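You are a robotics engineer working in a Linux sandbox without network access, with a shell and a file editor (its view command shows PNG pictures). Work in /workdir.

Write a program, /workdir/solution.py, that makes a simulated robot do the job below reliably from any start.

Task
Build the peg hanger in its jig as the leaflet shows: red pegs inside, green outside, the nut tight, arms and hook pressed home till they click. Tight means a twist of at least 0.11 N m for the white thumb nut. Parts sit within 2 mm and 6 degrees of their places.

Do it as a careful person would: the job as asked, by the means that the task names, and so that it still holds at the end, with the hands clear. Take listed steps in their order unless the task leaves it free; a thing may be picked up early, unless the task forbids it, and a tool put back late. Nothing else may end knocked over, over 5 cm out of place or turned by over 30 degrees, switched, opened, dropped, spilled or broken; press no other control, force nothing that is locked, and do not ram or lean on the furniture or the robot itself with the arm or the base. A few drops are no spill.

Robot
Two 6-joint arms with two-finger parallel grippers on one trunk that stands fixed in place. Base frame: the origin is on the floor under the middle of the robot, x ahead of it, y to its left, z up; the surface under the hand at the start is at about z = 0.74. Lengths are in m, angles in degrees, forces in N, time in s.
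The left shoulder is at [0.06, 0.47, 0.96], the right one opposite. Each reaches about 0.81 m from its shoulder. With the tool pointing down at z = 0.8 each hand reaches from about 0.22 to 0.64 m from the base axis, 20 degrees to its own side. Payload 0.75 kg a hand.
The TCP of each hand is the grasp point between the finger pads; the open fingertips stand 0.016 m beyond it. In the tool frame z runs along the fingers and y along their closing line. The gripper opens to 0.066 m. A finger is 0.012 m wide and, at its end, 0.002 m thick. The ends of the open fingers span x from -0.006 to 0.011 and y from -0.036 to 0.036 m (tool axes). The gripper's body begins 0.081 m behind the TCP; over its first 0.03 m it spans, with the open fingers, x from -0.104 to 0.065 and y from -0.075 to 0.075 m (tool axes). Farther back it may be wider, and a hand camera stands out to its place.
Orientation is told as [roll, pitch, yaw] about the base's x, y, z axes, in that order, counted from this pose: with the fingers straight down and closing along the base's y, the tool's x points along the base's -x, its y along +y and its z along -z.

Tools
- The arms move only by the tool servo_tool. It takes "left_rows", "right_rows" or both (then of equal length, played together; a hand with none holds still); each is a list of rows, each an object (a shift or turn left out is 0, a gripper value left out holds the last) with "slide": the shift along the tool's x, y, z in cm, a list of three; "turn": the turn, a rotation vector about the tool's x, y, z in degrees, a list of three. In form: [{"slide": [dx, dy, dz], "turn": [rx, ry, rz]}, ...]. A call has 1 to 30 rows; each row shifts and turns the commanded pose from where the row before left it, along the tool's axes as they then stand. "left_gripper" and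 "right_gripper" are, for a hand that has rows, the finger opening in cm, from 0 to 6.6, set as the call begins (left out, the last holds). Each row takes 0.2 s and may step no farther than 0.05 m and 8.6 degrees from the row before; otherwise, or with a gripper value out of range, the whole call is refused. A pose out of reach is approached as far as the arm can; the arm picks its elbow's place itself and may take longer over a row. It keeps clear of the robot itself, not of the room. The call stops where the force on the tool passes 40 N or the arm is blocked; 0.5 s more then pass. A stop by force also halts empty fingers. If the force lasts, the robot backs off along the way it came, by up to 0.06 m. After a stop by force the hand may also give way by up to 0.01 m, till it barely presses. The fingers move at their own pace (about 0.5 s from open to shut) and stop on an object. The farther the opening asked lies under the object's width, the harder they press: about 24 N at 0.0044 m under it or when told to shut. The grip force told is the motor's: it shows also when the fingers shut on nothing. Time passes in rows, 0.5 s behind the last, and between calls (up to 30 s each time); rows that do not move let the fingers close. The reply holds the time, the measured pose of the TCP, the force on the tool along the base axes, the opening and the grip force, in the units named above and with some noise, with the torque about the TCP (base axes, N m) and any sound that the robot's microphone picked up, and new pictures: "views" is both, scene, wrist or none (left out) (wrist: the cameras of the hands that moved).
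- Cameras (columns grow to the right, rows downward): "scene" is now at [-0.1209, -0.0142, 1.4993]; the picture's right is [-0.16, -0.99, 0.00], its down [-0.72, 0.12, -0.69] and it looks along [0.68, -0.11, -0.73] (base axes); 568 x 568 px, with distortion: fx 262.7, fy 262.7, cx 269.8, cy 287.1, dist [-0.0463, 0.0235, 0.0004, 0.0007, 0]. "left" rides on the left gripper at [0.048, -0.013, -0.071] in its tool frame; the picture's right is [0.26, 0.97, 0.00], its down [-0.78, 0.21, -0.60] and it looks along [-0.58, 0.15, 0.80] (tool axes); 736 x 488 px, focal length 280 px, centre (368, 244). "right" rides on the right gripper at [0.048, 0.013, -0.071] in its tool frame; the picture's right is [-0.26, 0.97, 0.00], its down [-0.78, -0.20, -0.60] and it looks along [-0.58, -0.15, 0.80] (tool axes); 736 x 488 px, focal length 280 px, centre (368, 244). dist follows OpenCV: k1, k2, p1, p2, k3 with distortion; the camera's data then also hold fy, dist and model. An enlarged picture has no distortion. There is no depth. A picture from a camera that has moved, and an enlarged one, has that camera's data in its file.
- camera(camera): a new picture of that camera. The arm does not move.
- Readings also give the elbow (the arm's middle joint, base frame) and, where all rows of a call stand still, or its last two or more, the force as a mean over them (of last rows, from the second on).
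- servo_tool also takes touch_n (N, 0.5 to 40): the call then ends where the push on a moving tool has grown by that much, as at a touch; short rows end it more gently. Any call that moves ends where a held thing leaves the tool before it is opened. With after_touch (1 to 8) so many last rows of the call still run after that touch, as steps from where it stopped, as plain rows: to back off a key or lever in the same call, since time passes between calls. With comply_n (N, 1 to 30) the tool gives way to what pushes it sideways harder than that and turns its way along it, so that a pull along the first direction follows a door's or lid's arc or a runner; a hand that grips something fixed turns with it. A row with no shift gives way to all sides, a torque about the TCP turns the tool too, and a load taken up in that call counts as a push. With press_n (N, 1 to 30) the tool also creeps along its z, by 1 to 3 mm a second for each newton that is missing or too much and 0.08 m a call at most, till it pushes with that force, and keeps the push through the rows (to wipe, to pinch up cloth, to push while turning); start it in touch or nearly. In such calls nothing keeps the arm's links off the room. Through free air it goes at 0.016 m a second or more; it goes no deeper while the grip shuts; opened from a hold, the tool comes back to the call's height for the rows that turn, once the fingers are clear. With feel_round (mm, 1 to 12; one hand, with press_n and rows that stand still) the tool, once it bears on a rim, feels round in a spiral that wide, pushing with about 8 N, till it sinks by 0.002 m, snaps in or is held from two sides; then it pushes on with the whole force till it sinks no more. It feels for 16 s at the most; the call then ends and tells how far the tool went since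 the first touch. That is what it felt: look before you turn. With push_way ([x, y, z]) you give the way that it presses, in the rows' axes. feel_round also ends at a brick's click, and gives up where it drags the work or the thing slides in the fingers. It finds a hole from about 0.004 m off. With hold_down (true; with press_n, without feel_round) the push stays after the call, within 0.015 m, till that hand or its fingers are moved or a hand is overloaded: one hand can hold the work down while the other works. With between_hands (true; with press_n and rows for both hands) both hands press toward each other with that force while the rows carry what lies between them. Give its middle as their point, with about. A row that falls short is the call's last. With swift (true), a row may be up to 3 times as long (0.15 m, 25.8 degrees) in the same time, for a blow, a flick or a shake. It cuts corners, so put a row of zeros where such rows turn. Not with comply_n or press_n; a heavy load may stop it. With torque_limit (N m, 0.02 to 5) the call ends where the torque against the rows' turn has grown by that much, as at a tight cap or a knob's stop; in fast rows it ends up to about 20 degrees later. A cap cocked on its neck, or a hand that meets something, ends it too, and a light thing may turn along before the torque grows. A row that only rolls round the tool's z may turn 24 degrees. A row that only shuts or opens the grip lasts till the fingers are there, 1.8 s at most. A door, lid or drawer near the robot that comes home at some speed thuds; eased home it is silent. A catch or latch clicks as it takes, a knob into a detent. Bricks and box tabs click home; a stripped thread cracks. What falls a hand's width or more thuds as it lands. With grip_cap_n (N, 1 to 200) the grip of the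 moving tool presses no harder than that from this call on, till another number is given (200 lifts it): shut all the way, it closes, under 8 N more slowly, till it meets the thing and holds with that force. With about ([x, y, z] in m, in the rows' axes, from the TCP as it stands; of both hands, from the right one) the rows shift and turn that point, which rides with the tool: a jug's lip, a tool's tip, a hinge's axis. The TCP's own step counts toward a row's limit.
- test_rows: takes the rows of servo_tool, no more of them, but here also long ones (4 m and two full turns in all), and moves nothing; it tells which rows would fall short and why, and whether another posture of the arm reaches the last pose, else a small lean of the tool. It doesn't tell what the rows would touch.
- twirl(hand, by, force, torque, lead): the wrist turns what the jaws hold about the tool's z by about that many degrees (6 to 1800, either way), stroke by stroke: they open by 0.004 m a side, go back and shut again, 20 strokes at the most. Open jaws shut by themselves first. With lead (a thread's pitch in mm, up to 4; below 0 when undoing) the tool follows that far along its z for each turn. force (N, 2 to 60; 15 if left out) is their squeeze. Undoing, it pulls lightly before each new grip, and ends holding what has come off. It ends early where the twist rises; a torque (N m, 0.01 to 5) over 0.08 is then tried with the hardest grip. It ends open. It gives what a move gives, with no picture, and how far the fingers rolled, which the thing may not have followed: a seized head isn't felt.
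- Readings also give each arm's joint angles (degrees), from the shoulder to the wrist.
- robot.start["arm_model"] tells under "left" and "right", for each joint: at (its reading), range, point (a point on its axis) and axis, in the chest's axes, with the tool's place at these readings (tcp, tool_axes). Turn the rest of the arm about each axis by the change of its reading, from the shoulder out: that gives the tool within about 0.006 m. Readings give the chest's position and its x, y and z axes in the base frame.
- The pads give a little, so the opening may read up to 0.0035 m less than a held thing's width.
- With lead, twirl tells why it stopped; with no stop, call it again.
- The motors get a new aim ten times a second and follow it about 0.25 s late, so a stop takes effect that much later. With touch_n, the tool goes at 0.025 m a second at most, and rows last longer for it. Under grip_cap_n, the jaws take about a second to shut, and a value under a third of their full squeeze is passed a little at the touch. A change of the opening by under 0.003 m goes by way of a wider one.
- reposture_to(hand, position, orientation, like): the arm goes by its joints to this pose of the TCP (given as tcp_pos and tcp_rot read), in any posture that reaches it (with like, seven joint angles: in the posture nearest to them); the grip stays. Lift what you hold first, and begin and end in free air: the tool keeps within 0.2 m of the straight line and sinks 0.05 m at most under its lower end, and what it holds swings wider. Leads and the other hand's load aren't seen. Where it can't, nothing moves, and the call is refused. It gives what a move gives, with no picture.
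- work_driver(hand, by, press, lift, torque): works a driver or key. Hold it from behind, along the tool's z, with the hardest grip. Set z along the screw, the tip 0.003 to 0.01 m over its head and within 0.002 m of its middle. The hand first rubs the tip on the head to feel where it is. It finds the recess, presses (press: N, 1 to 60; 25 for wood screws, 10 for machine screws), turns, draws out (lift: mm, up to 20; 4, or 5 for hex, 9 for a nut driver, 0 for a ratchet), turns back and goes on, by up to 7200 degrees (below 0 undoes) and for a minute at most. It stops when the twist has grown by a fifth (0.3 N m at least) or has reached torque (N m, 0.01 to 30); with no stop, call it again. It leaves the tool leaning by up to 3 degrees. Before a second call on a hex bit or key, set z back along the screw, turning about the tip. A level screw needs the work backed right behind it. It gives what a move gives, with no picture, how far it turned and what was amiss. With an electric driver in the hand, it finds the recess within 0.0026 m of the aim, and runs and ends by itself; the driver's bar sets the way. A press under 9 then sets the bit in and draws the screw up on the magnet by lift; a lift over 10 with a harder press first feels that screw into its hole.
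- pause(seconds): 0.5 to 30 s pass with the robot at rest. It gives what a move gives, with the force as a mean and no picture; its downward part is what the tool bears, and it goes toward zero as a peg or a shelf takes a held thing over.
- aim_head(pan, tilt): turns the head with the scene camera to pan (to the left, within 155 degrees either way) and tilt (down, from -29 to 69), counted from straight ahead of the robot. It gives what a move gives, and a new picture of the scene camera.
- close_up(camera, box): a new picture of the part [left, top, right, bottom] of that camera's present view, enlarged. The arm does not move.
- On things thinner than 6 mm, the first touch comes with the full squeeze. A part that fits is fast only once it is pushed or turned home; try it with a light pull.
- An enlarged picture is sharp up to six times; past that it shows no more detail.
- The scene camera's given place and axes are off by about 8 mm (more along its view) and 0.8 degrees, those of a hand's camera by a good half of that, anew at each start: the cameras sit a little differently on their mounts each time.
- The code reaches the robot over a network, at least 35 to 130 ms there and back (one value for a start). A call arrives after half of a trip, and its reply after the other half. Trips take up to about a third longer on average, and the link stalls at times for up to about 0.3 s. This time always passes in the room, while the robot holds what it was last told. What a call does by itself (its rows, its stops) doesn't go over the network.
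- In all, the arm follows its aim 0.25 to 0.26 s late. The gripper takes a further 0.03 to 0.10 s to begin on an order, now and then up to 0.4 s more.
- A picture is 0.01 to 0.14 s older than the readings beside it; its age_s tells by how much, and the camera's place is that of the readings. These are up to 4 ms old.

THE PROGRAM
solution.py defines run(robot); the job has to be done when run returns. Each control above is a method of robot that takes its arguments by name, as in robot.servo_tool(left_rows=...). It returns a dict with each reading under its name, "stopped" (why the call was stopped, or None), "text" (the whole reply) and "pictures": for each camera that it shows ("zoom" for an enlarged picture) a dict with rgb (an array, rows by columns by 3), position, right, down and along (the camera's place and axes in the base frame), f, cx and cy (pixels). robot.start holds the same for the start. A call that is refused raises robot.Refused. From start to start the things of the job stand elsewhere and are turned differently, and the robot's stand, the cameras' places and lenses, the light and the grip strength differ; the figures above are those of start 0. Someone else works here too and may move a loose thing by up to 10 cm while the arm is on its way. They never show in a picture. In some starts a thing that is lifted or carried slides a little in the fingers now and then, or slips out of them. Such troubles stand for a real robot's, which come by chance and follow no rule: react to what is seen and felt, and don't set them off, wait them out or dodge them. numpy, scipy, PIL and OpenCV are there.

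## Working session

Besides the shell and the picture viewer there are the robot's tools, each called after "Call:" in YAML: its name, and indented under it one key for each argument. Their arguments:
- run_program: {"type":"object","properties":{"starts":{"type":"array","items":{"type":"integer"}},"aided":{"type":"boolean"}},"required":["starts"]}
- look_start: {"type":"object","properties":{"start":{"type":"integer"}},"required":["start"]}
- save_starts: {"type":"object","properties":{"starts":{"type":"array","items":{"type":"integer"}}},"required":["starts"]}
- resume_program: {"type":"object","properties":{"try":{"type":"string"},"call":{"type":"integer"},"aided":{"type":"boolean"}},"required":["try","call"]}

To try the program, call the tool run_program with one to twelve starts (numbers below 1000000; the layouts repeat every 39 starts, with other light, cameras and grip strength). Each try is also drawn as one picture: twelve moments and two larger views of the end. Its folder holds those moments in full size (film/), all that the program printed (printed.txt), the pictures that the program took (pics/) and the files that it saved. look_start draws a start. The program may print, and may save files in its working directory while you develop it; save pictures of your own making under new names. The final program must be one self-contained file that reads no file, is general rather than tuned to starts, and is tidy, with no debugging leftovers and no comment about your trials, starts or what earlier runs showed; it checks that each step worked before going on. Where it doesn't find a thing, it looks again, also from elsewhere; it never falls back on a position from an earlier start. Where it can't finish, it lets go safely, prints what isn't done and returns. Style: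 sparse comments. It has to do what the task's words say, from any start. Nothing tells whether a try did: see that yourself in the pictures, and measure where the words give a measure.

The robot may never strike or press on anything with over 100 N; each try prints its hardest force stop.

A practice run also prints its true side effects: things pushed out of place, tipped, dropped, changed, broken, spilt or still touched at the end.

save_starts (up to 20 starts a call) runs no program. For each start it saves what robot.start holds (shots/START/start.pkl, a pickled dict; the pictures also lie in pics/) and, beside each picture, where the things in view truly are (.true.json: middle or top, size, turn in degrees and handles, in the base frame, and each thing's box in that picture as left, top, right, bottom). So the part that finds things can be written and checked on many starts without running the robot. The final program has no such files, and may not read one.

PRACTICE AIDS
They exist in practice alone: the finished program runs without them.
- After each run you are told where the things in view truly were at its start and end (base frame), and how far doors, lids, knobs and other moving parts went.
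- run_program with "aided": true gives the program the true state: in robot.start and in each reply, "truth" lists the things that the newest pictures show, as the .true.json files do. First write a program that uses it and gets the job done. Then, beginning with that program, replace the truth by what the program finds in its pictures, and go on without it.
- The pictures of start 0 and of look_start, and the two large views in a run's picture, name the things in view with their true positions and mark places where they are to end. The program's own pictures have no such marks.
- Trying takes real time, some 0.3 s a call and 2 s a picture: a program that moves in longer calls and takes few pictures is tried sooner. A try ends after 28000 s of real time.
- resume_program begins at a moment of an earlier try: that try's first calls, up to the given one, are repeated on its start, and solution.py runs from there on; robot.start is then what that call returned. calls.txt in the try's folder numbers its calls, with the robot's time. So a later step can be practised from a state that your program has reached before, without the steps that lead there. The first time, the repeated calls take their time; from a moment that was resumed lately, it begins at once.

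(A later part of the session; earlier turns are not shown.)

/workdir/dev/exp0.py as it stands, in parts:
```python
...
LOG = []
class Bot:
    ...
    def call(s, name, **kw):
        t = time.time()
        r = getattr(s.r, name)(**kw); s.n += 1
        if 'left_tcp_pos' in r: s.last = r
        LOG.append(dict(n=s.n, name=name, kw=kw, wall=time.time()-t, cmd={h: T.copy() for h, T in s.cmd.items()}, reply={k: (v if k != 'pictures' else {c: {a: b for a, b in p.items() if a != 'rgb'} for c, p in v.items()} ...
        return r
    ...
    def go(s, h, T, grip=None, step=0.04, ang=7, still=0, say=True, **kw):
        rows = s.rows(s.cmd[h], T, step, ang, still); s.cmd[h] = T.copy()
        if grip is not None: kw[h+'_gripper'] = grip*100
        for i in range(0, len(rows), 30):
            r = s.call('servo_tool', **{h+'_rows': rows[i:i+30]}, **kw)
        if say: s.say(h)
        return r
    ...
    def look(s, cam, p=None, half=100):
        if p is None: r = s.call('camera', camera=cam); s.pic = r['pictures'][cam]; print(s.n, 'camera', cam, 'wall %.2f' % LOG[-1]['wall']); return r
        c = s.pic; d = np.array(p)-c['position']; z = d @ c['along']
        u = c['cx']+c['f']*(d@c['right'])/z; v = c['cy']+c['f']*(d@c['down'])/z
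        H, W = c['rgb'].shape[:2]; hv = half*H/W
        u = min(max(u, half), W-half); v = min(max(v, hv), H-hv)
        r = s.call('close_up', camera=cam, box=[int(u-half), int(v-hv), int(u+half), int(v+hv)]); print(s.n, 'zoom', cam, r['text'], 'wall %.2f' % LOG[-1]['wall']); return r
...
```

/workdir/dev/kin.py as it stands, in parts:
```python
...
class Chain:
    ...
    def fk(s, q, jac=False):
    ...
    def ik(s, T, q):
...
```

```bash
cd /workdir/dev; cat > p1_geom.py <<'EOF'
import cv2
import numpy as np
from scipy.spatial.transform import Rotation

MM = 0.001
DEG = np.pi / 180
X, Y, Z = np.eye(3)


# ---------------------------------------------------------------- poses

def pose(place=(0, 0, 0), turn=None):
    T = np.eye(4)
    T[:3, 3] = place
    if turn is not None:
        T[:3, :3] = turn
    return T


def rot(vector):
    return cv2.Rodrigues(np.asarray(vector, float))[0]


def rotvec(R):
    return Rotation.from_matrix(R[:3, :3]).as_rotvec()


def inv(T):
    return pose(-T[:3, :3].T @ T[:3, 3], T[:3, :3].T)


def carry(T, points):
    return np.asarray(points) @ T[:3, :3].T + T[:3, 3]


def nudge(T, step):
    """T shifted, and turned about its own origin, along its parent's axes."""
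    return pose(T[:3, 3] + step[:3], rot(step[3:]) @ T[:3, :3])


def gap(A, B):
    """The step that nudges B onto A."""
    return np.r_[A[:3, 3] - B[:3, 3], rotvec(A[:3, :3] @ B[:3, :3].T)]


def norm(v):
    return np.linalg.norm(v, axis=-1)


def unit(v):
    return v / (norm(v)[..., None] + 1e-12)


def wrap(angle, period=2 * np.pi):
    return (angle + period / 2) % period - period / 2


def heading(v):
    return np.arctan2(v[1], v[0])


def flat(place, yaw=0.0):
    return pose(place, rot(Z * yaw))


# ---------------------------------------------------------------- meshes (sizes in mm)

def loft(loops, closed=False):
    """A solid through loops of equal length: capped, or joined into a ring."""
    loops = np.asarray(loops, float)
    m, n = loops.shape[:2]
    faces = []
    for i in range(m if closed else m - 1):
        a, b = i * n, (i + 1) % m * n
        for j in range(n):
            k = (j + 1) % n
            faces += [(a + j, a + k, b + k), (a + j, b + k, b + j)]
    if not closed:
        last = (m - 1) * n
        for j in range(1, n - 1):
            faces += [(0, j + 1, j), (last, last + j, last + j + 1)]
    points, faces = loops.reshape(-1, 3), np.array(faces)
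    if np.linalg.det(points[faces]).sum() < 0:
        faces = faces[:, ::-1]
    return points, faces


def lathe(profile, at=(0, 0), closed=False, n=24):
    a = (np.arange(n) + 0.5) * 2 * np.pi / n
    scale = 2 ** 0.5 if n == 4 else 2 / (1 + np.cos(np.pi / n))
    return loft([np.c_[at[0] + scale * r * np.cos(a), at[1] + scale * r * np.sin(a), np.full(n, z)]
                 for r, z in profile], closed)


def stack(*layers):
    """A solid through rectangles (x0, x1, y0, y1, z)."""
    return loft([[(x0, y0, z), (x1, y0, z), (x1, y1, z), (x0, y1, z)] for x0, x1, y0, y1, z in layers])


def box(x0, x1, y0, y1, z0, z1):
    return stack((x0, x1, y0, y1, z0), (x0, x1, y0, y1, z1))


def tube(path, radius, n=16):
    """A round bar along a path of (x, z) points."""
    path = np.array([(x, 0, z) for x, z in path], float)
    side = np.cross(Y, unit(np.gradient(path, axis=0)))
    a = np.arange(n)[:, None] * 2 * np.pi / n
    return loft([p + radius * (np.cos(a) * s + np.sin(a) * Y) for p, s in zip(path, side)])


def spun(solid, degrees):
    return solid[0] @ rot(Z * degrees * DEG).T, solid[1]


class Mesh:
    """Solids with their edges; those under `hiding` only cover what lies behind them."""

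    def __init__(self, *solids, hiding=()):
        points, faces, edges = [], [], {}
        for i, (p, f) in enumerate([*solids, *hiding]):
            for face in f + sum(map(len, points)):
                if i < len(solids):
                    for a, b in zip(face, np.roll(face, 1)):
                        edges.setdefault((min(a, b), max(a, b)), []).append(len(faces))
                faces.append(face)
            points.append(p * MM)
        self.points, self.faces = np.vstack(points), np.array(faces)
        a, b, c = self.points[self.faces].transpose(1, 0, 2)
        self.normals = unit(np.cross(b - a, c - a) * 1e6)
        self.offsets = (self.normals * a).sum(1)
        self.edges = np.array(list(edges), int).reshape(-1, 2)
        self.beside = np.array(list(edges.values()), int).reshape(-1, 2)
        self.sharp = self.normals[self.beside].prod(1).sum(1) < np.cos(28 * DEG)
        self.middle = (self.points.min(0) + self.points.max(0)) / 2
        self.radius = norm(self.points - self.middle).max()
EOF
cat > p2_vision.py <<'EOF'


# ---------------------------------------------------------------- pictures

OTHER, PURPLE, WHITE, RED, GREEN, BLACK, WOOD = range(7)


def ramp(value, low, high):
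    return np.clip((value - low) / (high - low), 0, 1)


class Picture:
    def __init__(self, data, wood=None):
        rgb = np.asarray(data['rgb'], np.uint8)
        self.f, self.centre = data['f'], np.array([data['cx'], data['cy']], float)
        if data.get('dist') is not None:
            K = np.array([[self.f, 0, data['cx']], [0, data.get('fy', self.f), data['cy']], [0, 0, 1]])
            straight = K.copy()
            straight[1, 1] = self.f
            rgb = cv2.undistort(rgb, K, np.array(data['dist'], float), None, straight)
        self.size = np.array(rgb.shape[1::-1])
        u, _, v = np.linalg.svd(np.array([data['right'], data['down'], data['along']]).T)
        self.told = pose(data['position'], u @ v)
        self.rgb = cv2.GaussianBlur(rgb.astype(np.float32), (0, 0), 0.8)
        self.wood = self.wood_colour() if wood is None else wood
        self.colours = self.classify()

    def wood_colour(self):
        px = self.rgb[::4, ::4].reshape(-1, 3) + 1
        r, g, b = px.T
        woody = (r > 60) & (r < 250) & (g > 0.55 * r) & (g < 0.9 * r) & (b < 0.85 * g) & (b > 0.25 * r)
        return np.median(px[woody], 0) if woody.sum() > 200 else np.array([180.0, 125.0, 80.0])

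    def classify(self):
        """How much each pixel looks like each colour, judged against the wood in the same light."""
        r, g, b = self.rgb.transpose(2, 0, 1) + 4
        wr, wg, wb = self.wood + 4
        blue, red = np.log(b / g * wg / wb), np.log(r / g * wg / wr)
        light = np.log(np.maximum(np.maximum(r / wr, g / wg), 0.6 * b / wb))
        maps = np.zeros(r.shape + (7,), np.float32)
        maps[..., PURPLE] = ramp(blue, 0.42, 0.62) * ramp(red, -0.42, -0.25) * ramp(-red, -0.6, -0.4)
        maps[..., WHITE] = (ramp(blue - red, 0.15, 0.5) * ramp(np.log(b / wb), -0.3, 0.3)
                            * ramp(-blue, -0.6, -0.45) * ramp(red, -0.6, -0.45))
        maps[..., RED] = ramp(red, 0.3, 0.6) * ramp(blue, -0.1, 0.1)
        maps[..., GREEN] = ramp(-red, 0.4, 0.65) * ramp(-blue, -0.45, -0.3)
        maps[..., BLACK] = ramp(-light, 0.6, 1.1) * (1 - maps.max(-1))
        return maps

    def project(self, points):
        return self.centre + self.f * points[..., :2] / np.maximum(points[..., 2:], 1e-3)

    def rays(self, pixels):
        return np.c_[(pixels - self.centre) / self.f, np.ones(len(pixels))]

    def holds(self, pixels, margin=0):
        return ((pixels >= margin) & (pixels < self.size - margin)).all(-1)

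    def sees(self, mesh, T):
        middle = carry(T, mesh.middle)
        low, high = -self.centre / self.f, (self.size - self.centre) / self.f
        walls = unit(np.array([[1, 0, -low[0]], [0, 1, -low[1]], [-1, 0, high[0]], [0, -1, high[1]]]))
        return (walls @ middle > -mesh.radius).all()


def cast(rays, scene):
    """Depth, index in the scene and normal of what each ray meets first."""
    depth, hit, normal = np.full(len(rays), 9.0), np.full(len(rays), -1), np.zeros((len(rays), 3))
    for i, (mesh, T, _) in enumerate(scene):
        near = np.nonzero(norm(np.cross(unit(rays), carry(T, mesh.middle))) < mesh.radius)[0]
        front = mesh.normals @ inv(T)[:3, 3] > mesh.offsets
        if not len(near) or not front.any():
            continue
        a, b, c = carry(T, mesh.points)[mesh.faces[front]].transpose(1, 0, 2)
        d = rays[near]
        inside = (d @ np.cross(a, b).T <= 0) & (d @ np.cross(b, c).T <= 0) & (d @ np.cross(c, a).T <= 0)
        ray, face = np.nonzero(inside)
        n = (mesh.normals[front] @ T[:3, :3].T)[face]
        z = (n * a[face]).sum(1) / np.minimum((n * d[ray]).sum(1), -1e-9)
        order = np.argsort(-z)
        order = order[(z[order] > 0) & (z[order] < depth[near[ray[order]]])]
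        k = near[ray[order]]
        depth[k], hit[k], normal[k] = z[order], i, n[order]
    return depth, hit, normal


class Edges:
    """Points on the edges that a scene of (mesh, pose in the camera, colour) should show."""

    def __init__(self, pic, scene, wanted, spacing=6.0):
        rows = []
        for i in wanted:
            mesh, T, _ = scene[i]
            front = (mesh.normals @ inv(T)[:3, 3] > mesh.offsets)[mesh.beside]
            ends = carry(T, mesh.points)[mesh.edges]
            ids = np.nonzero(((front[:, 0] != front[:, 1]) | (mesh.sharp & front[:, 0]))
                             & (ends[:, :, 2].min(1) > 0.008))[0]
            px = pic.project(ends[ids])
            length = np.minimum(norm(px[:, 1] - px[:, 0]), 900) + 1e-6
            marks = np.arange(spacing / 2, length.sum(), spacing)
            k = np.searchsorted(np.cumsum(length), marks)
            t = 1 - (np.cumsum(length)[k] - marks) / length[k]
            a, b = ends[ids[k]].transpose(1, 0, 2)
            rows.append(np.c_[np.full(len(k), i), ids[k], t, a + t[:, None] * (b - a), unit(px[k, 1] - px[k, 0])])
        rows = np.vstack(rows) if rows else np.zeros((0, 8))
        rows = rows[pic.holds(pic.project(rows[:, 3:6]), 4)]
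        px, across = pic.project(rows[:, 3:6]), rows[:, [7, 6]] * [1, -1]
        depth, hit, normal = cast(pic.rays(np.vstack([px, px - 1.5 * across, px + 1.5 * across])), scene)
        depth, hit, normal = depth.reshape(3, -1), hit.reshape(3, -1), normal.reshape(3, -1, 3)
        colours = np.array([c for _, _, c in scene] + [OTHER])[hit[1:]]
        z, own = rows[:, 5], rows[:, 0].astype(int)
        shown = (depth[0] > z - 0.0006) & (hit[1:] == own).any(0)
        shown &= ((hit[1:] == own) | (depth[1:] > z - 0.002)).all(0)
        shown &= ((colours[0] != colours[1]) | ((normal[1] * normal[2]).sum(1) < np.cos(28 * DEG))
                  | (abs(depth[1] - depth[2]) > 0.005))
        self.item, self.edge, self.along = own[shown], rows[shown, 1].astype(int), rows[shown, 2]
        self.points, self.pixels, self.across = rows[shown, 3:6], px[shown], across[shown]
        self.colours = colours[:, shown]
        self.outline = self.colours[0] != self.colours[1]

    def search(self, pic, reach):
        """Scores how well each place within `reach` pixels across an edge looks like that edge."""
        n = len(self.item)
        self.steps = np.arange(-reach - 1, reach + 2)
        line = self.pixels[:, None] - 0.5 + np.arange(-reach - 4, reach + 5)[:, None] * self.across[:, None]
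        side = self.across[:, None, ::-1] * [1.5, -1.5]
        maps = [(line + k * side).astype(np.float32) for k in (0, -1, 1)]
        rgb = sum(cv2.remap(pic.rgb, m, None, cv2.INTER_LINEAR, borderMode=cv2.BORDER_REPLICATE) for m in maps) / 3
        at = np.clip(np.rint(line).astype(int), 0, pic.size - 1)
        first, second = (pic.colours[at[..., 1], at[..., 0], c[:, None]] for c in self.colours)
        contrast = norm(rgb[:, 4:-2] - rgb[:, 2:-4]) / (norm(rgb[:, 3:-3]) + 60)
        tinted = ~np.isin(self.colours, (OTHER, WOOD))
        rise = (tinted[0, :, None] * (first[:, :-6] - first[:, 6:])
                + tinted[1, :, None] * (second[:, 6:] - second[:, :-6]))
        match = np.where(self.outline[:, None], 0.12 + ramp(rise, 0.0, 0.6),
                         0.5 * np.minimum(first[:, :-6], first[:, 6:]))
        match[~tinted.any(0)] = 0.5
        mid, before, after = contrast[:, 1:-1], contrast[:, :-2], contrast[:, 2:]
        peak = (mid >= before) & (mid > after)
        self.offsets = self.steps[1:-1] + peak * 0.5 * (before - after) / np.minimum(before - 2 * mid + after, -1e-9)
        self.scores = peak * match[:, 1:-1] * ramp(mid, 0.012, 0.07)
        return n

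    def match(self, expected, width):
        """The best-looking edge near each expected offset, and its weight."""
        weights = self.scores / (1 + ((self.offsets - expected[:, None]) / width) ** 2)
        k = weights.argmax(1)[:, None]
        return np.take_along_axis(self.offsets, k, 1)[:, 0], np.take_along_axis(self.scores, k, 1)[:, 0]

    def slopes(self, pic):
        """Pixels moved across the edge for each metre that its point moves along the camera's axes."""
        p, n = self.points, self.across
        return pic.f / p[:, 2:] * np.c_[n, -(n * p[:, :2]).sum(1) / p[:, 2]]


def paint(pic, scene, shrink):
    """A small picture of which item of the scene covers each pixel."""
    labels = np.full(tuple(pic.size[::-1] // shrink), -1, np.int16)
    for i in np.argsort([-norm(carry(T, mesh.middle)) for mesh, T, _ in scene]):
        mesh, T, _ = scene[i]
        corners = carry(T, mesh.points)[mesh.faces[mesh.normals @ inv(T)[:3, 3] > mesh.offsets]]
        corners = corners[corners[:, :, 2].min(1) > 0.004]
        for face in np.rint((pic.project(corners) / shrink - 0.5) * 8).astype(np.int32):
            cv2.fillConvexPoly(labels, face, int(i), shift=3)
    return labels
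EOF
cat > tools.py <<'EOF'
import json, pickle, glob
from PIL import Image
def load_pic(path, wood=None):
    d=json.load(open(path.replace('.png','.json'))); d['rgb']=np.array(Image.open(path).convert('RGB'))
    p=Picture(d,wood); p.raw=d['rgb']; p.path=path; return p
def overlay(pic, scene, wanted=None, scale=1, spacing=3):
    E=Edges(pic,scene,range(len(scene)) if wanted is None else wanted,spacing/scale)
    im=cv2.resize(pic.raw,None,fx=scale,fy=scale,interpolation=cv2.INTER_CUBIC)
    for p,o in zip(E.pixels,E.outline):
        x,y=(p*scale).astype(int); im[y,x]=(0,255,0) if o else (0,255,255)
    return im
def save(ims, cols=2, name='a'):
    h=max(i.shape[0] for i in ims); w=max(i.shape[1] for i in ims)
    W=np.zeros((h*((len(ims)+cols-1)//cols),w*cols,3),np.uint8)
    for k,i in enumerate(ims): W[k//cols*h:k//cols*h+i.shape[0],k%cols*w:k%cols*w+i.shape[1]]=i
    Image.fromarray(W).save('/workdir/tmp/%s.png'%name)
def classview(pic):
    pal=np.array([[0,0,0],[200,0,255],[255,255,255],[255,0,0],[0,255,0],[0,0,160],[0,0,0]],np.float32)
    return np.clip(pic.colours@pal,0,255).astype(np.uint8)
def shift_to_mask(pic, scene, colours, reach=0.2):
    s=4; L=paint(pic,scene,s); col=np.array([c for _,_,c in scene]+[0])[L]
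    R=int(reach*pic.f/s); tot=0
    for c in colours:
        m=cv2.resize(pic.colours[...,c],L.shape[::-1],interpolation=cv2.INTER_AREA)-0.4
        m=m*(1-cv2.resize(pic.colours[...,BLACK],L.shape[::-1],interpolation=cv2.INTER_AREA))
        tot=tot+cv2.matchTemplate(np.pad(m,R),(col==c).astype(np.float32),cv2.TM_CCORR)
    y,x=np.unravel_index(tot.argmax(),tot.shape)
    return np.array([x-R,y-R])*s
np.set_printoptions(precision=2,suppress=True,linewidth=200)
EOF
cat > ba.py <<'EOF'
for f in ('p1_geom','p2_vision','tools'): exec(open('/workdir/dev/%s.py'%f).read())
def bundle(pics, build, D, free, sched, cams=None, fixcam=False, sig=3.0, verbose=True):
    """build(D, pic) -> [(mesh, world pose, colour)]; fits camera poses and the dimensions in `free`"""
    D=dict(D); D0=dict(D)
    for reach,usefree in sched:
        fr=free if usefree else []
        cache={}
        def B(D,key,p):
            k=(key,getattr(p,'group',0))
            if k not in cache: cache[k]=build(D,p)
            return cache[k]
        n=len(fr)+6*len(pics); rows=[]
        for k,p in enumerate(pics):
            base=B(D,None,p); C=inv(p.cam)
            scene=[(m,C@T,c) for m,T,c in base]
            E=Edges(p,scene,range(len(scene)),4); E.search(p,reach); S=E.slopes(p)
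            J=np.zeros((len(S),n))
            if not fixcam: J[:,len(fr)+6*k:len(fr)+6*k+6]=-np.c_[S,np.cross(E.points,S)]
            for j,name in enumerate(fr):
                alt=B({**D,name:D[name]+0.01},name,p)
                for i,(m,T,c) in enumerate(alt):
                    s=E.item==i
                    if not s.any(): continue
                    e=m.points[m.edges[E.edge[s]]]; P=carry(C@T,e[:,0]+E.along[s,None]*(e[:,1]-e[:,0]))
                    J[s,j]=((P-E.points[s])*S[s]).sum(1)/0.01
            rows.append((E,J))
        x=np.zeros(n); pr=np.r_[np.full(len(fr),1/sig**2),np.tile([1/0.02**2]*3+[1/0.1**2]*3,len(pics))]*10
        x0=np.r_[[D0[a]-D[a] for a in fr],np.zeros(6*len(pics))]
        for width in np.geomspace(reach,max(1.0,reach/5),5):
            H=np.diag(pr); g=pr*x0; stats=[]
            for E,J in rows:
                off,sc=E.match(J@x,width); r=off-J@x; w=sc/(1+(r/width)**2)**2
                H=H+J.T@(J*w[:,None]); g=g+J.T@(w*off); stats.append(np.mean((abs(r)<1.2)&(sc>0.2)))
            x=np.linalg.solve(H,g)
        for j,name in enumerate(fr): D[name]+=x[j]
        for k,p in enumerate(pics):
            d=x[len(fr)+6*k:][:6]; p.cam=p.cam@pose(d[:3],rot(d[3:]))
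    if verbose:
        sd=np.sqrt(np.diag(np.linalg.inv(H)))
        print('inliers',np.array(stats)); print({a:(round(float(D[a]),2),round(float(sd[j]),2)) for j,a in enumerate(fr)})
        for p in pics: d=gap(p.cam,p.told); print(p.path[-12:],d[:3]*1e3,d[3:]/DEG)
    return D
def coarse(p, items, colours):
    C=inv(p.cam); d=shift_to_mask(p,[(m,C@T,c) for m,T,c in items],colours)
    p.cam=p.cam@pose(turn=rot([d[1]/p.f,-d[0]/p.f,0]))
def show(pics, build, D, name='a', cols=2, scale=1):
    save([overlay(p,[(m,inv(p.cam)@T,c) for m,T,c in build(D,p)],scale=scale) for p in pics],cols,name)
EOF
cat > g_hub.py <<'EOF'
exec(open('ba.py').read())
R='/workdir/runs/003_start0/pics/'
wood=load_pic(R+'049_right.png').wood; print(wood)
pics=[load_pic(R+n+'_zoom.png',wood) for n in ('050','054','057','061')]
def build(D,p):
    g=type('g',(),D)
    sock=lathe([(g.so,g.zb),(g.so,0),(g.sc,0),(g.si,-g.cd),(g.si,g.zb)],(g.sr,0),True,4)
    hub=Mesh(lathe([(33,g.za),(33,g.zb)],n=40),*[spun(sock,a) for a in (0,90,180,270)],lathe([(g.r,g.zb),(g.r,g.zt-g.tc),(g.rt,g.zt)]))
    blk=Mesh(box(-g.b,g.b,-g.b,g.b,g.zk,g.zk2))
    T=flat([0.555,-0.15,0.879-g.zt*MM])
    return [(hub,T,PURPLE),(blk,T,WOOD)]
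D=dict(so=9.8,sc=7.8,si=6.5,cd=1.5,sr=19.8,zb=-12,za=-15,r=5,zt=59,tc=2.5,rt=3.3,b=30,zk=-28,zk2=-15.1)
for p in pics: p.cam=p.told.copy(); coarse(p,build(D,p),[PURPLE])
D=bundle(pics,build,D,list(D),[(30,0),(20,0),(15,1),(12,1),(8,1),(6,1),(4,1),(4,1)])
show(pics,build,D); save([classview(p)[::2,::2] for p in pics],4,'b')
EOF
time python3 g_hub.py
```

```text
[174.7  116.94  75.59]
inliers [0.74 0.84 0.94 0.93]
{'so': (10.41, 0.01), 'sc': (7.93, 0.01), 'si': (6.69, 0.01), 'cd': (1.4, 0.03), 'sr': (19.96, 0.01), 'zb': (-12.53, 0.03), 'za': (-15.2, 0.04), 'r': (5.92, 0.02), 'zt': (48.02, 0.05), 'tc': (2.56, 0.06), 'rt': (4.46, 0.03), 'b': (30.0, 0.02), 'zk': (-30.95, 0.04), 'zk2': (-16.15, 0.04)}
050_zoom.png [-0.96 -4.    3.65] [-0.81 -0.27  0.85]
054_zoom.png [4.04 5.75 5.34] [-1.36 -0.75  0.73]
057_zoom.png [-3.3  -2.21  4.44] [-0.77 -0.5   1.26]
061_zoom.png [ 1.43 -3.07  3.69] [-1.19 -0.42  1.36]
real	0m3.208s
user	0m4.439s
sys	0m0.173s
```

View /workdir/tmp/a.png

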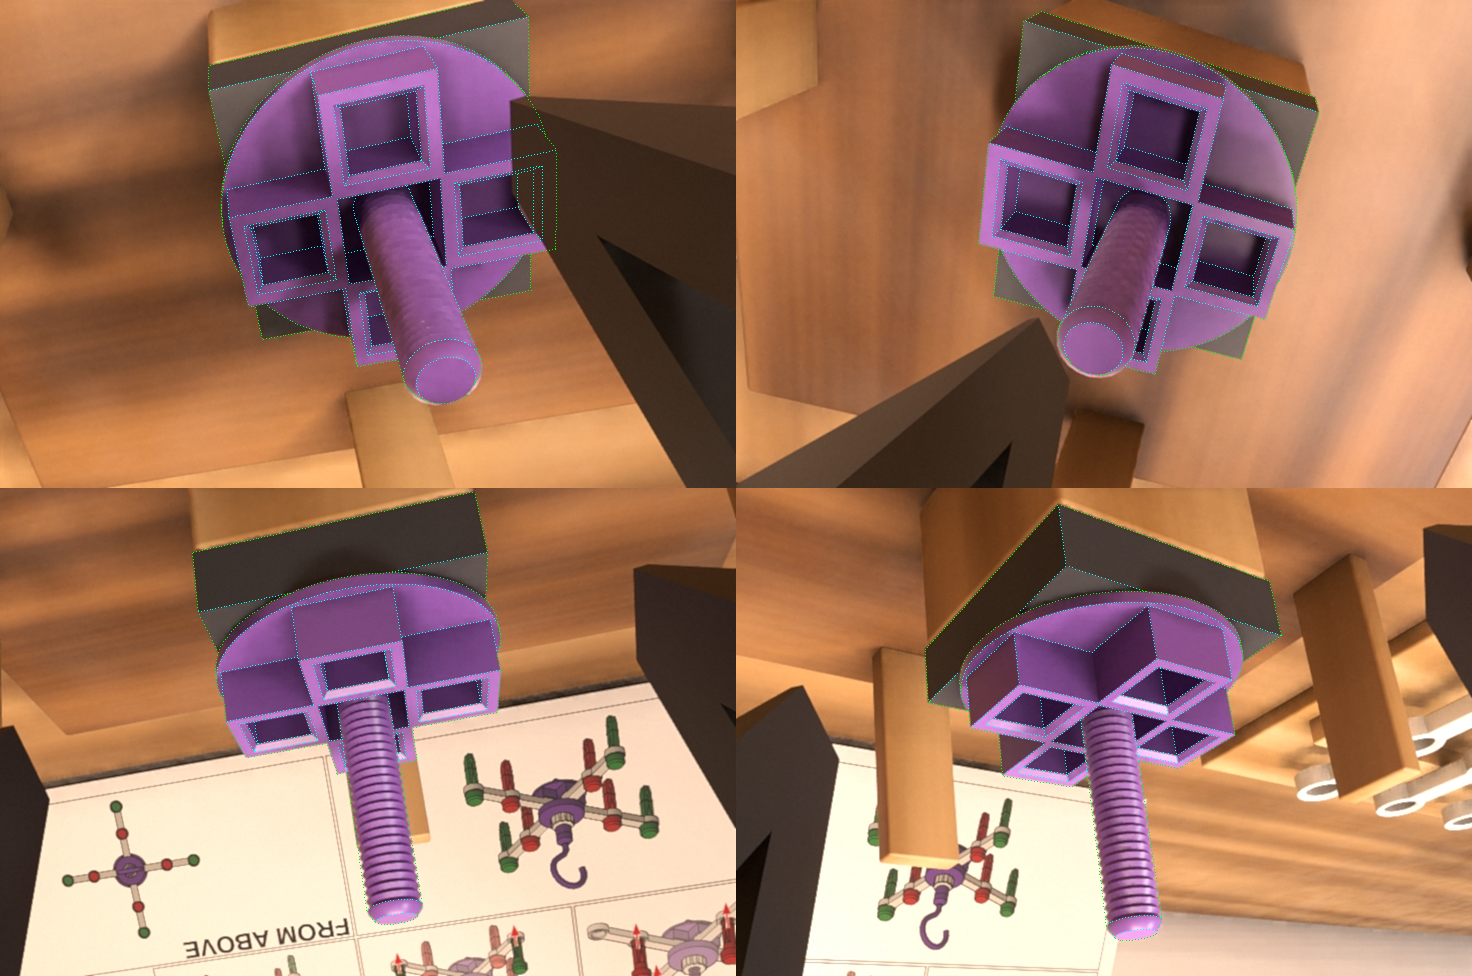

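```bash
cd /workdir/dev; cat >> g_hub.py <<'EOF'
wide=[load_pic(R+n+'_right.png',wood) for n in ('049','053','056','060')]
for a,b in zip(wide,pics): a.cam=b.cam.copy()
pickle.dump({p.path:p.cam for p in wide+pics},open('cams.pkl','wb'))
def back(p,uv,z):
    d=p.cam[:3,:3]@p.rays(np.array([uv],float))[0]; o=p.cam[:3,3]; return (o+d*(z-o[2])/d[2]-[0.555,-0.15,0.831])*1e3
p=wide[0]
for uv in ((231,30),(335,276)): print('base',back(p,uv,0.755))
for uv in ((393,4),(436,302),(464,298),(619,147)): print('post',back(p,uv,0.831))
def build2(D,p):
    g=type('g',(),D)
    post=box(g.p0,g.p1,-g.pw,g.pw,g.z1,g.pz)
    return build(D,p)+[(Mesh(box(-g.bx,g.bx,-g.bx,g.bx,-91,g.z1),box(-g.w,g.w,-g.w,g.w,g.z1,g.zk),*[spun(post,a) for a in (0,90,180,270)]),flat([0.555,-0.15,0.831]),WOOD)]
D.update(p0=96,p1=104,pw=12,z1=-79,pz=0,bx=120,w=29.8)
allp=wide+pics[2:]
D=bundle(allp,build2,D,['p0','p1','pw','z1','pz','bx','w'],[(12,1),(8,1),(6,1),(4,1),(4,1)],fixcam=True,sig=10)
show([wide[0],wide[1],wide[3],pics[3]],build2,D)
EOF
time python3 g_hub.py | tail -14
```

```text
base [-119.28 -118.9   -76.  ]
base [ 119.3  -120.69  -76.  ]
post [-101.53  -11.15    0.  ]
post [100.01 -12.2    0.  ]
post [99.71 11.31  0.  ]
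post [ -9.78 101.23   0.  ]
inliers [0.66 0.78 0.71 0.68 0.89 0.87]
{'p0': (94.08, 0.05), 'p1': (101.99, 0.07), 'pw': (11.57, 0.03), 'z1': (-73.87, 0.06), 'pz': (-1.11, 0.07), 'bx': (119.79, 0.05), 'w': (29.49, 0.03)}
49_right.png [-0.66 -3.8   3.85] [-0.79 -0.31  0.84]
53_right.png [4.24 5.75 5.34] [-1.37 -0.74  0.81]
56_right.png [-3.3  -2.21  4.44] [-0.79 -0.51  1.24]
60_right.png [ 1.33 -2.97  3.79] [-1.17 -0.41  1.37]
057_zoom.png [-3.3  -2.21  4.44] [-0.77 -0.5   1.26]
061_zoom.png [ 1.43 -3.07  3.69] [-1.19 -0.42  1.36]
real	0m4.420s
user	0m6.507s
sys	0m0.183s
```

View /workdir/tmp/a.png

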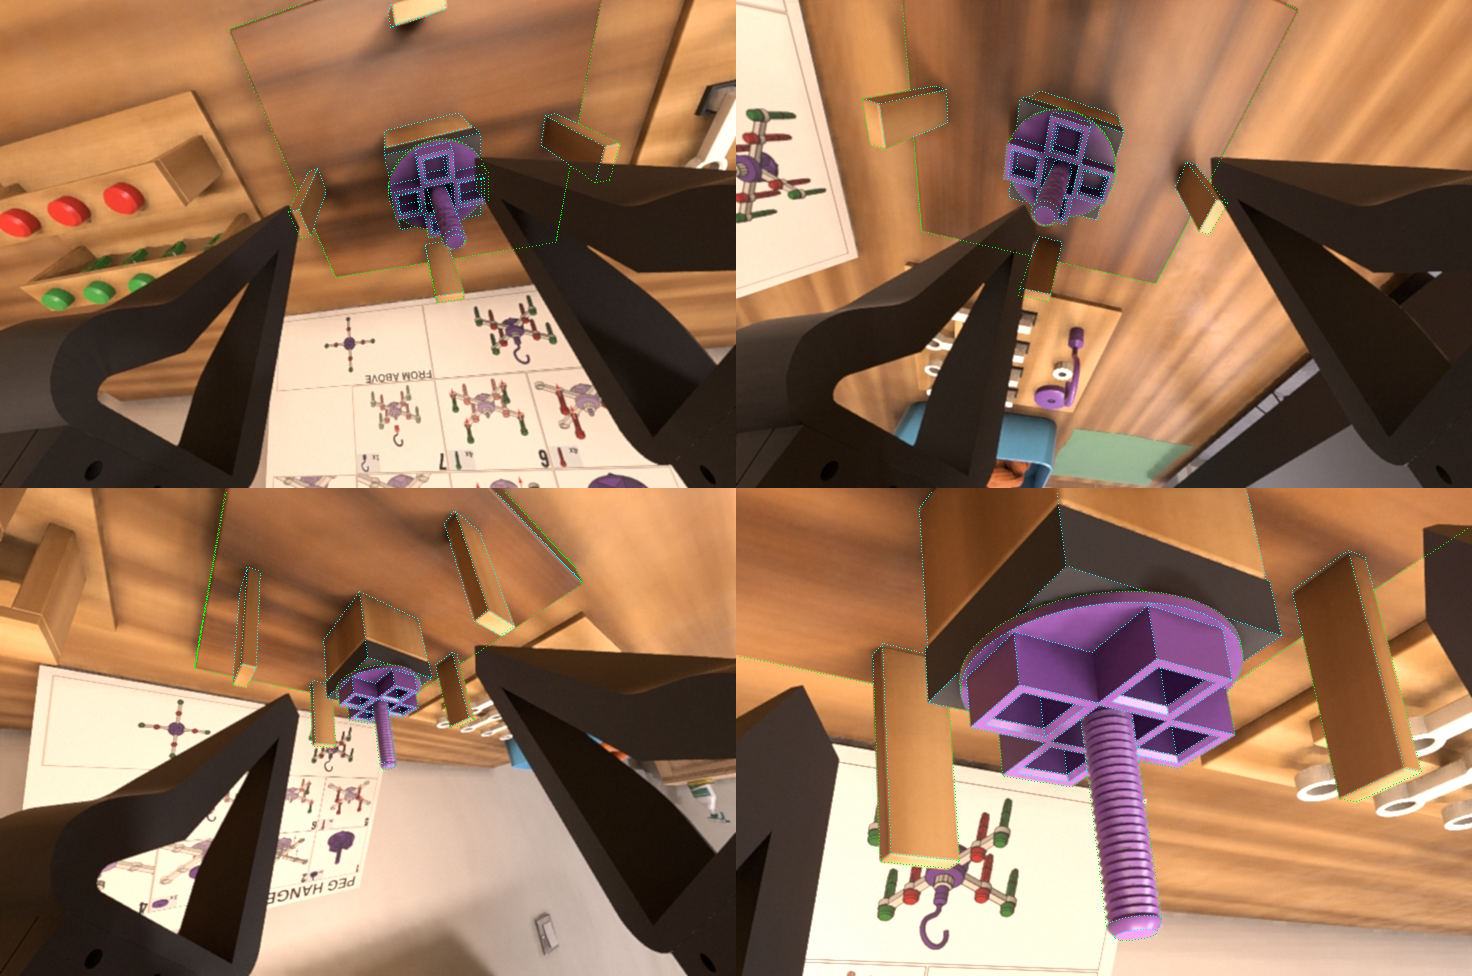

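```bash
cd /workdir/dev; cat > g_board.py <<'EOF'
exec(open('ba.py').read())
R='/workdir/runs/003_start0/pics/'
wood=load_pic(R+'071_left.png').wood; print(wood)
names=dict(z72='072_zoom',z75='075_zoom',z76='076_zoom',z79='079_zoom',z84='084_zoom',w71='071_left',w74='074_left',w78='078_left',w83='083_left')
P={k:load_pic(R+n+'.png',wood) for k,n in names.items()}
def build(D,p):
    g=type('g',(),D)
    ring=lambda x: lathe([(g.ro,0),(g.ro,g.h),(g.rc,g.h),(g.ri,g.h-g.cd),(g.ri,0)],(x,0),True)
    arm=Mesh(box(g.x0,g.r1-9.2,-g.w,g.w,0,g.h),box(g.r1+9.2,g.r2-9.2,-g.w,g.w,0,g.h),ring(g.r1),ring(g.r2),lathe([(g.t,-g.tl),(g.t,0)],n=4))
    disc=Mesh(lathe([(g.dh,0),(g.dr,0),(g.dr,g.d1),(g.dr2,g.d2),(g.dh,g.d3)],closed=True,n=40))
    nut=Mesh(lathe([(g.nh,0),(g.nr,0),(g.nr,g.nz),(g.nh,g.nz)],closed=True))
    a=np.radians(np.linspace(g.a0,g.a1,22))
    path=[(0,g.k2-1),(0,g.k3),(g.k4x,g.k4z)]+list(zip(g.hx+g.hr*np.cos(a),g.hz+g.hr*np.sin(a)))
    hook=Mesh(lathe([(g.kr,0),(g.kr,g.k1),(g.kr2,g.k2)]),tube(path,g.tr))
    board=Mesh(box(-g.bx,g.bx,-g.by,g.by,-9,0),box(g.s0,g.s1,-g.sy,g.sy,0,g.sz),*[lathe([(g.fo,0),(g.fo,g.fz),(g.fi,g.fz),(g.fi,0)],(g.ax,y),True,4) for y in (-90,-30,30,90)])
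    B=flat([0.579,0.1596,0.749],-1*DEG)
    return [(arm,B@flat([g.ax*MM,y*MM,(21-g.h)*MM]),WHITE) for y in (-90,-30,30,90)]+[(disc,B@flat([-.08,.08,0]),PURPLE),(nut,B@flat([-.08,0,0]),WHITE),(hook,B@flat([-.08,-.08,0],-90*DEG),PURPLE),(board,B,WOOD)]
D=dict(ro=11.5,h=9,rc=9,ri=7.7,cd=1.3,x0=-6,r1=52,r2=104,w=6,t=6.1,tl=12,dh=6.6,dr=27,d1=9,dr2=24,d2=10.5,d3=11,nh=6.5,nr=13.2,nz=13,a0=-55,a1=200,k1=22,k2=28,k3=36,k4x=3,k4z=43,hx=0,hz=66,hr=24,kr=10,kr2=4,tr=3.2,bx=125,by=130,s0=57.5,s1=65.5,sy=120,sz=12,fo=10.5,fi=7.5,fz=5,ax=-16.5)
wide=[P[k] for k in ('w71','w74','w78','w83')]
for p in wide: p.cam=p.told.copy(); coarse(p,build(D,p),[PURPLE,WHITE])
bundle(wide,build,D,[],[(10,0),(8,0),(5,0)])
for z,w in (('z72','w71'),('z75','w74'),('z76','w74'),('z79','w78'),('z84','w83')): P[z].cam=P[w].cam.copy()
pics=list(P.values())
free=[k for k in D if k not in ('tl','a0','a1','dr2')]
D=bundle(pics,build,D,free,[(15,1),(12,1),(8,1),(6,1),(6,1),(4,1),(4,1)],sig=1.5)
pickle.dump(({p.path:p.cam for p in pics},D),open('cams2.pkl','wb'))
show([P[k] for k in ('z72','z75','z76','z79','z84','w74')],build,D); save([classview(p)[::2,::2] for p in pics],3,'b')
EOF
time python3 g_board.py
```

```text
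[139.33  96.63  63.71]
inliers [0.33 0.49 0.62 0.58]
{}
071_left.png [-1.86  0.76  2.92] [ 0.48  0.24 -1.28]
074_left.png [2.55 5.77 8.14] [-0.61  1.75 -1.37]
078_left.png [2.56 4.77 7.46] [ 1.26  2.15 -0.61]
083_left.png [5.02 2.9  5.42] [-0.86  0.52 -1.74]
inliers [0.62 0.46 0.64 0.71 0.69 0.51 0.55 0.71 0.68]
{'ro': (12.24, 0.02), 'h': (8.24, 0.05), 'rc': (8.01, 0.05), 'ri': (7.69, 0.06), 'cd': (1.22, 0.43), 'x0': (-6.64, 0.06), 'r1': (51.97, 0.06), 'r2': (104.16, 0.07), 'w': (6.58, 0.02), 't': (6.57, 0.02), 'dh': (6.32, 0.04), 'dr': (28.0, 0.02), 'd1': (9.1, 0.07), 'd2': (10.5, 0.47), 'd3': (11.16, 0.11), 'nh': (6.31, 0.03), 'nr': (13.7, 0.03), 'nz': (12.66, 0.11), 'k1': (20.27, 0.15), 'k2': (26.58, 0.2), 'k3': (35.4, 0.31), 'k4x': (4.06, 0.29), 'k4z': (42.09, 0.31), 'hx': (-0.14, 0.06), 'hz': (66.69, 0.1), 'hr': (22.0, 0.03), 'kr': (9.53, 0.04), 'kr2': (4.49, 0.14), 'tr': (3.65, 0.02), 'bx': (125.02, 0.05), 'by': (129.96, 0.04), 's0': (58.51, 0.08), 's1': (66.61, 0.09), 'sy': (119.77, 0.12), 'sz': (11.32, 0.09), 'fo': (10.17, 0.03), 'fi': (7.43, 0.05), 'fz': (4.58, 0.06), 'ax': (-15.89, 0.05)}
072_zoom.png [1.15 5.01 7.33] [-0.72  1.25 -1.43]
075_zoom.png [0.26 4.27 6.58] [-0.25  1.   -1.34]
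076_zoom.png [2.01 3.39 7.28] [-0.05  1.52 -1.15]
079_zoom.png [0.5  6.06 5.33] [ 1.18  1.25 -0.68]
084_zoom.png [4.29 4.12 6.9 ] [-0.93  0.22 -1.73]
071_left.png [1.26 5.09 7.4 ] [-0.78  1.31 -1.37]
074_left.png [2.01 4.68 7.86] [-0.41  1.55 -1.28]
078_left.png [1.37 5.91 5.79] [ 1.19  1.72 -0.74]
083_left.png [5.14 3.26 7.87] [-0.65  0.43 -1.74]
real	0m12.224s
user	0m16.454s
sys	0m0.254s
```

View /workdir/tmp/a.png

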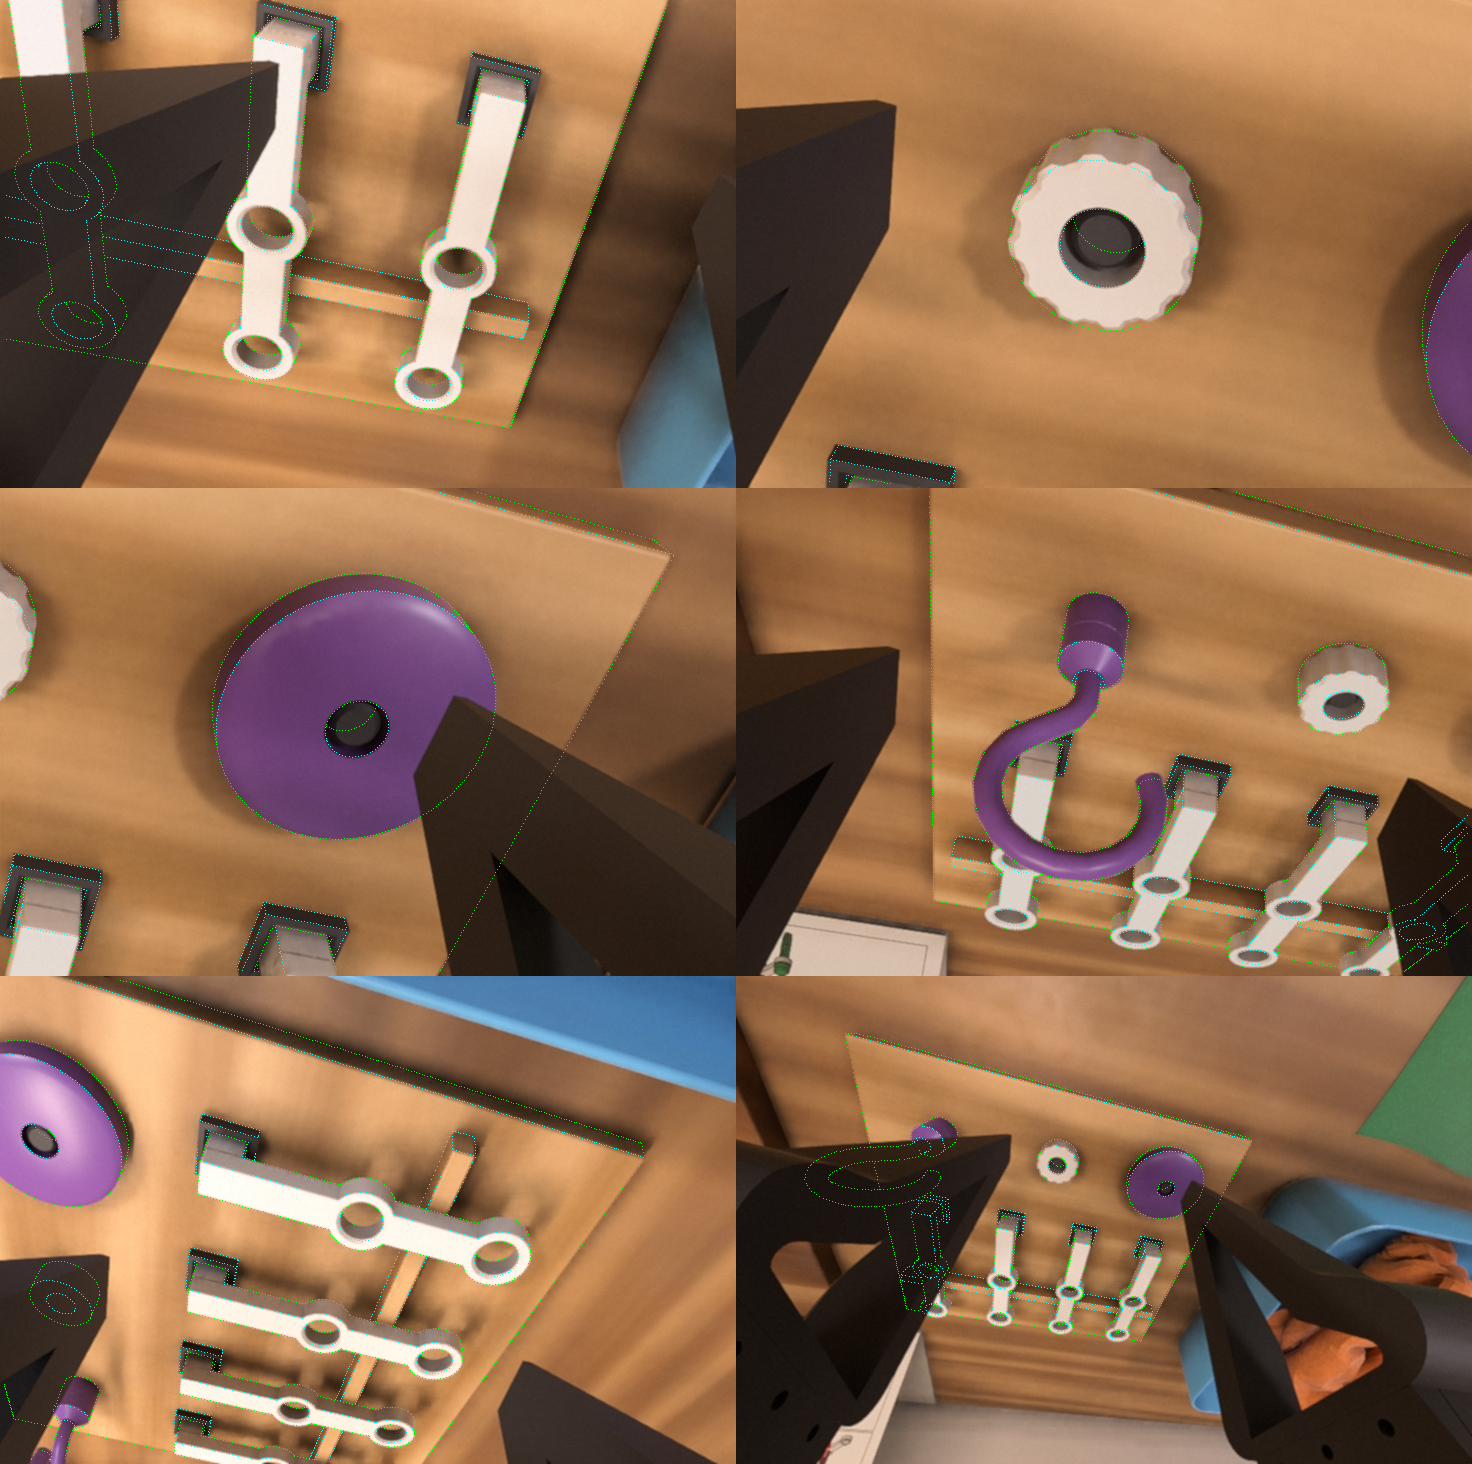

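View /workdir/tmp/b.png

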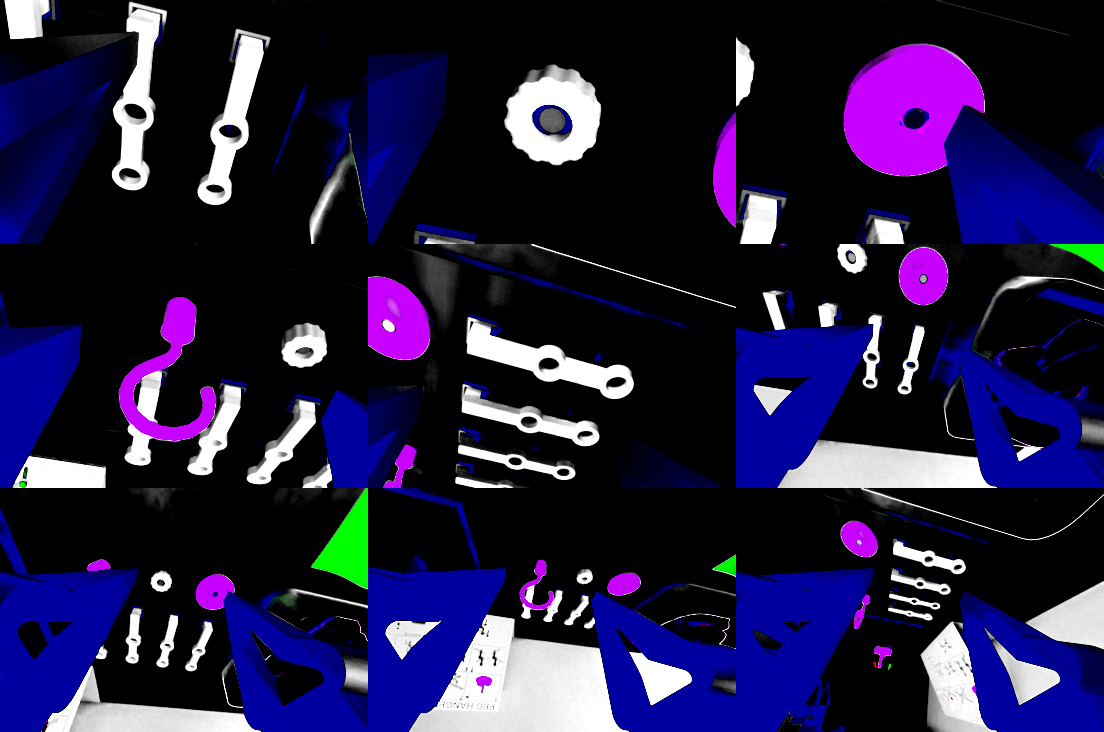

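```bash
cd /workdir/dev; cat > e2.py <<'EOF'
def main(b):
    C=Chain(b.r.start['arm_model']['right'],b.r.start['chest position'])
    q0=lambda: np.radians(np.array(b.last['right_joint angles'])[J])
    def P(tag): LOG[-1]['tag']=tag
    b.go('left', pose([0.36,0.25,0.97], yaw=0))
    b.go('right', pose([0.40,-0.25,1.0], yaw=0))
    b.go('right', pose([0.36,-0.25,0.85], yaw=90))
    for w in (0.066,0.045,0.025,0.012,0.0):
        b.go('right', b.cmd['right'], grip=w, still=3); b.look('right'); P('finger')
        b.call('close_up',camera='right',box=[208,110,528,322]); P('finger')
    b.go('right', pose([0.40,-0.25,1.0], yaw=0), grip=0.066)
    hub=[0.555,-0.15,0.83]
    for p,yaw,pitch in (([0.51,-0.17,0.94],0,0),([0.57,-0.15,0.94],0,-20),([0.55,-0.12,0.94],90,-20),([0.52,-0.16,0.94],150,0),([0.50,-0.15,0.94],180,0),([0.51,-0.2,0.94],90,0),([0.54,-0.2,0.94],-60,0),([0.45,-0.2,0.92],30,-25),([0.43,-0.1,0.97],0,-10),([0.45,-0.28,0.95],50,-10),([0.52,-0.17,0.93],20,-10)):
        b.go('right', pose(p,yaw,pitch), still=2); b.look('right'); P('tour'); b.look('right',hub,130); P('tourz')
    q=C.ik(b.cmd['right'],q0())
    for j,d in enumerate((0.25,0.3,0.4,0.5,0.4,0.4)):
        for s in [1]*5+[-1]*10+[1]*5:
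            q[j]+=np.radians(s*d); b.go('right',C.fk(q),say=False); b.look('right',hub,130); P('j%d'%j)
    b.go('right', pose([0.36,-0.12,0.97], yaw=0), grip=0.02)
    b.go('left', pose([0.36,0.07,0.99], yaw=-90, pitch=-60)); b.look('left'); b.look('left',[0.36,-0.12,1.03],170); P('body')
    b.go('right', pose([0.36,-0.12,0.97], yaw=90)); b.look('left'); b.look('left',[0.36,-0.12,1.03],170); P('body')
EOF
(sed -n '/^J = /,$p' kin.py > /tmp/k.py; cat exp0.py /tmp/k.py e2.py > ../solution.py)
```

```text
(no output)
```

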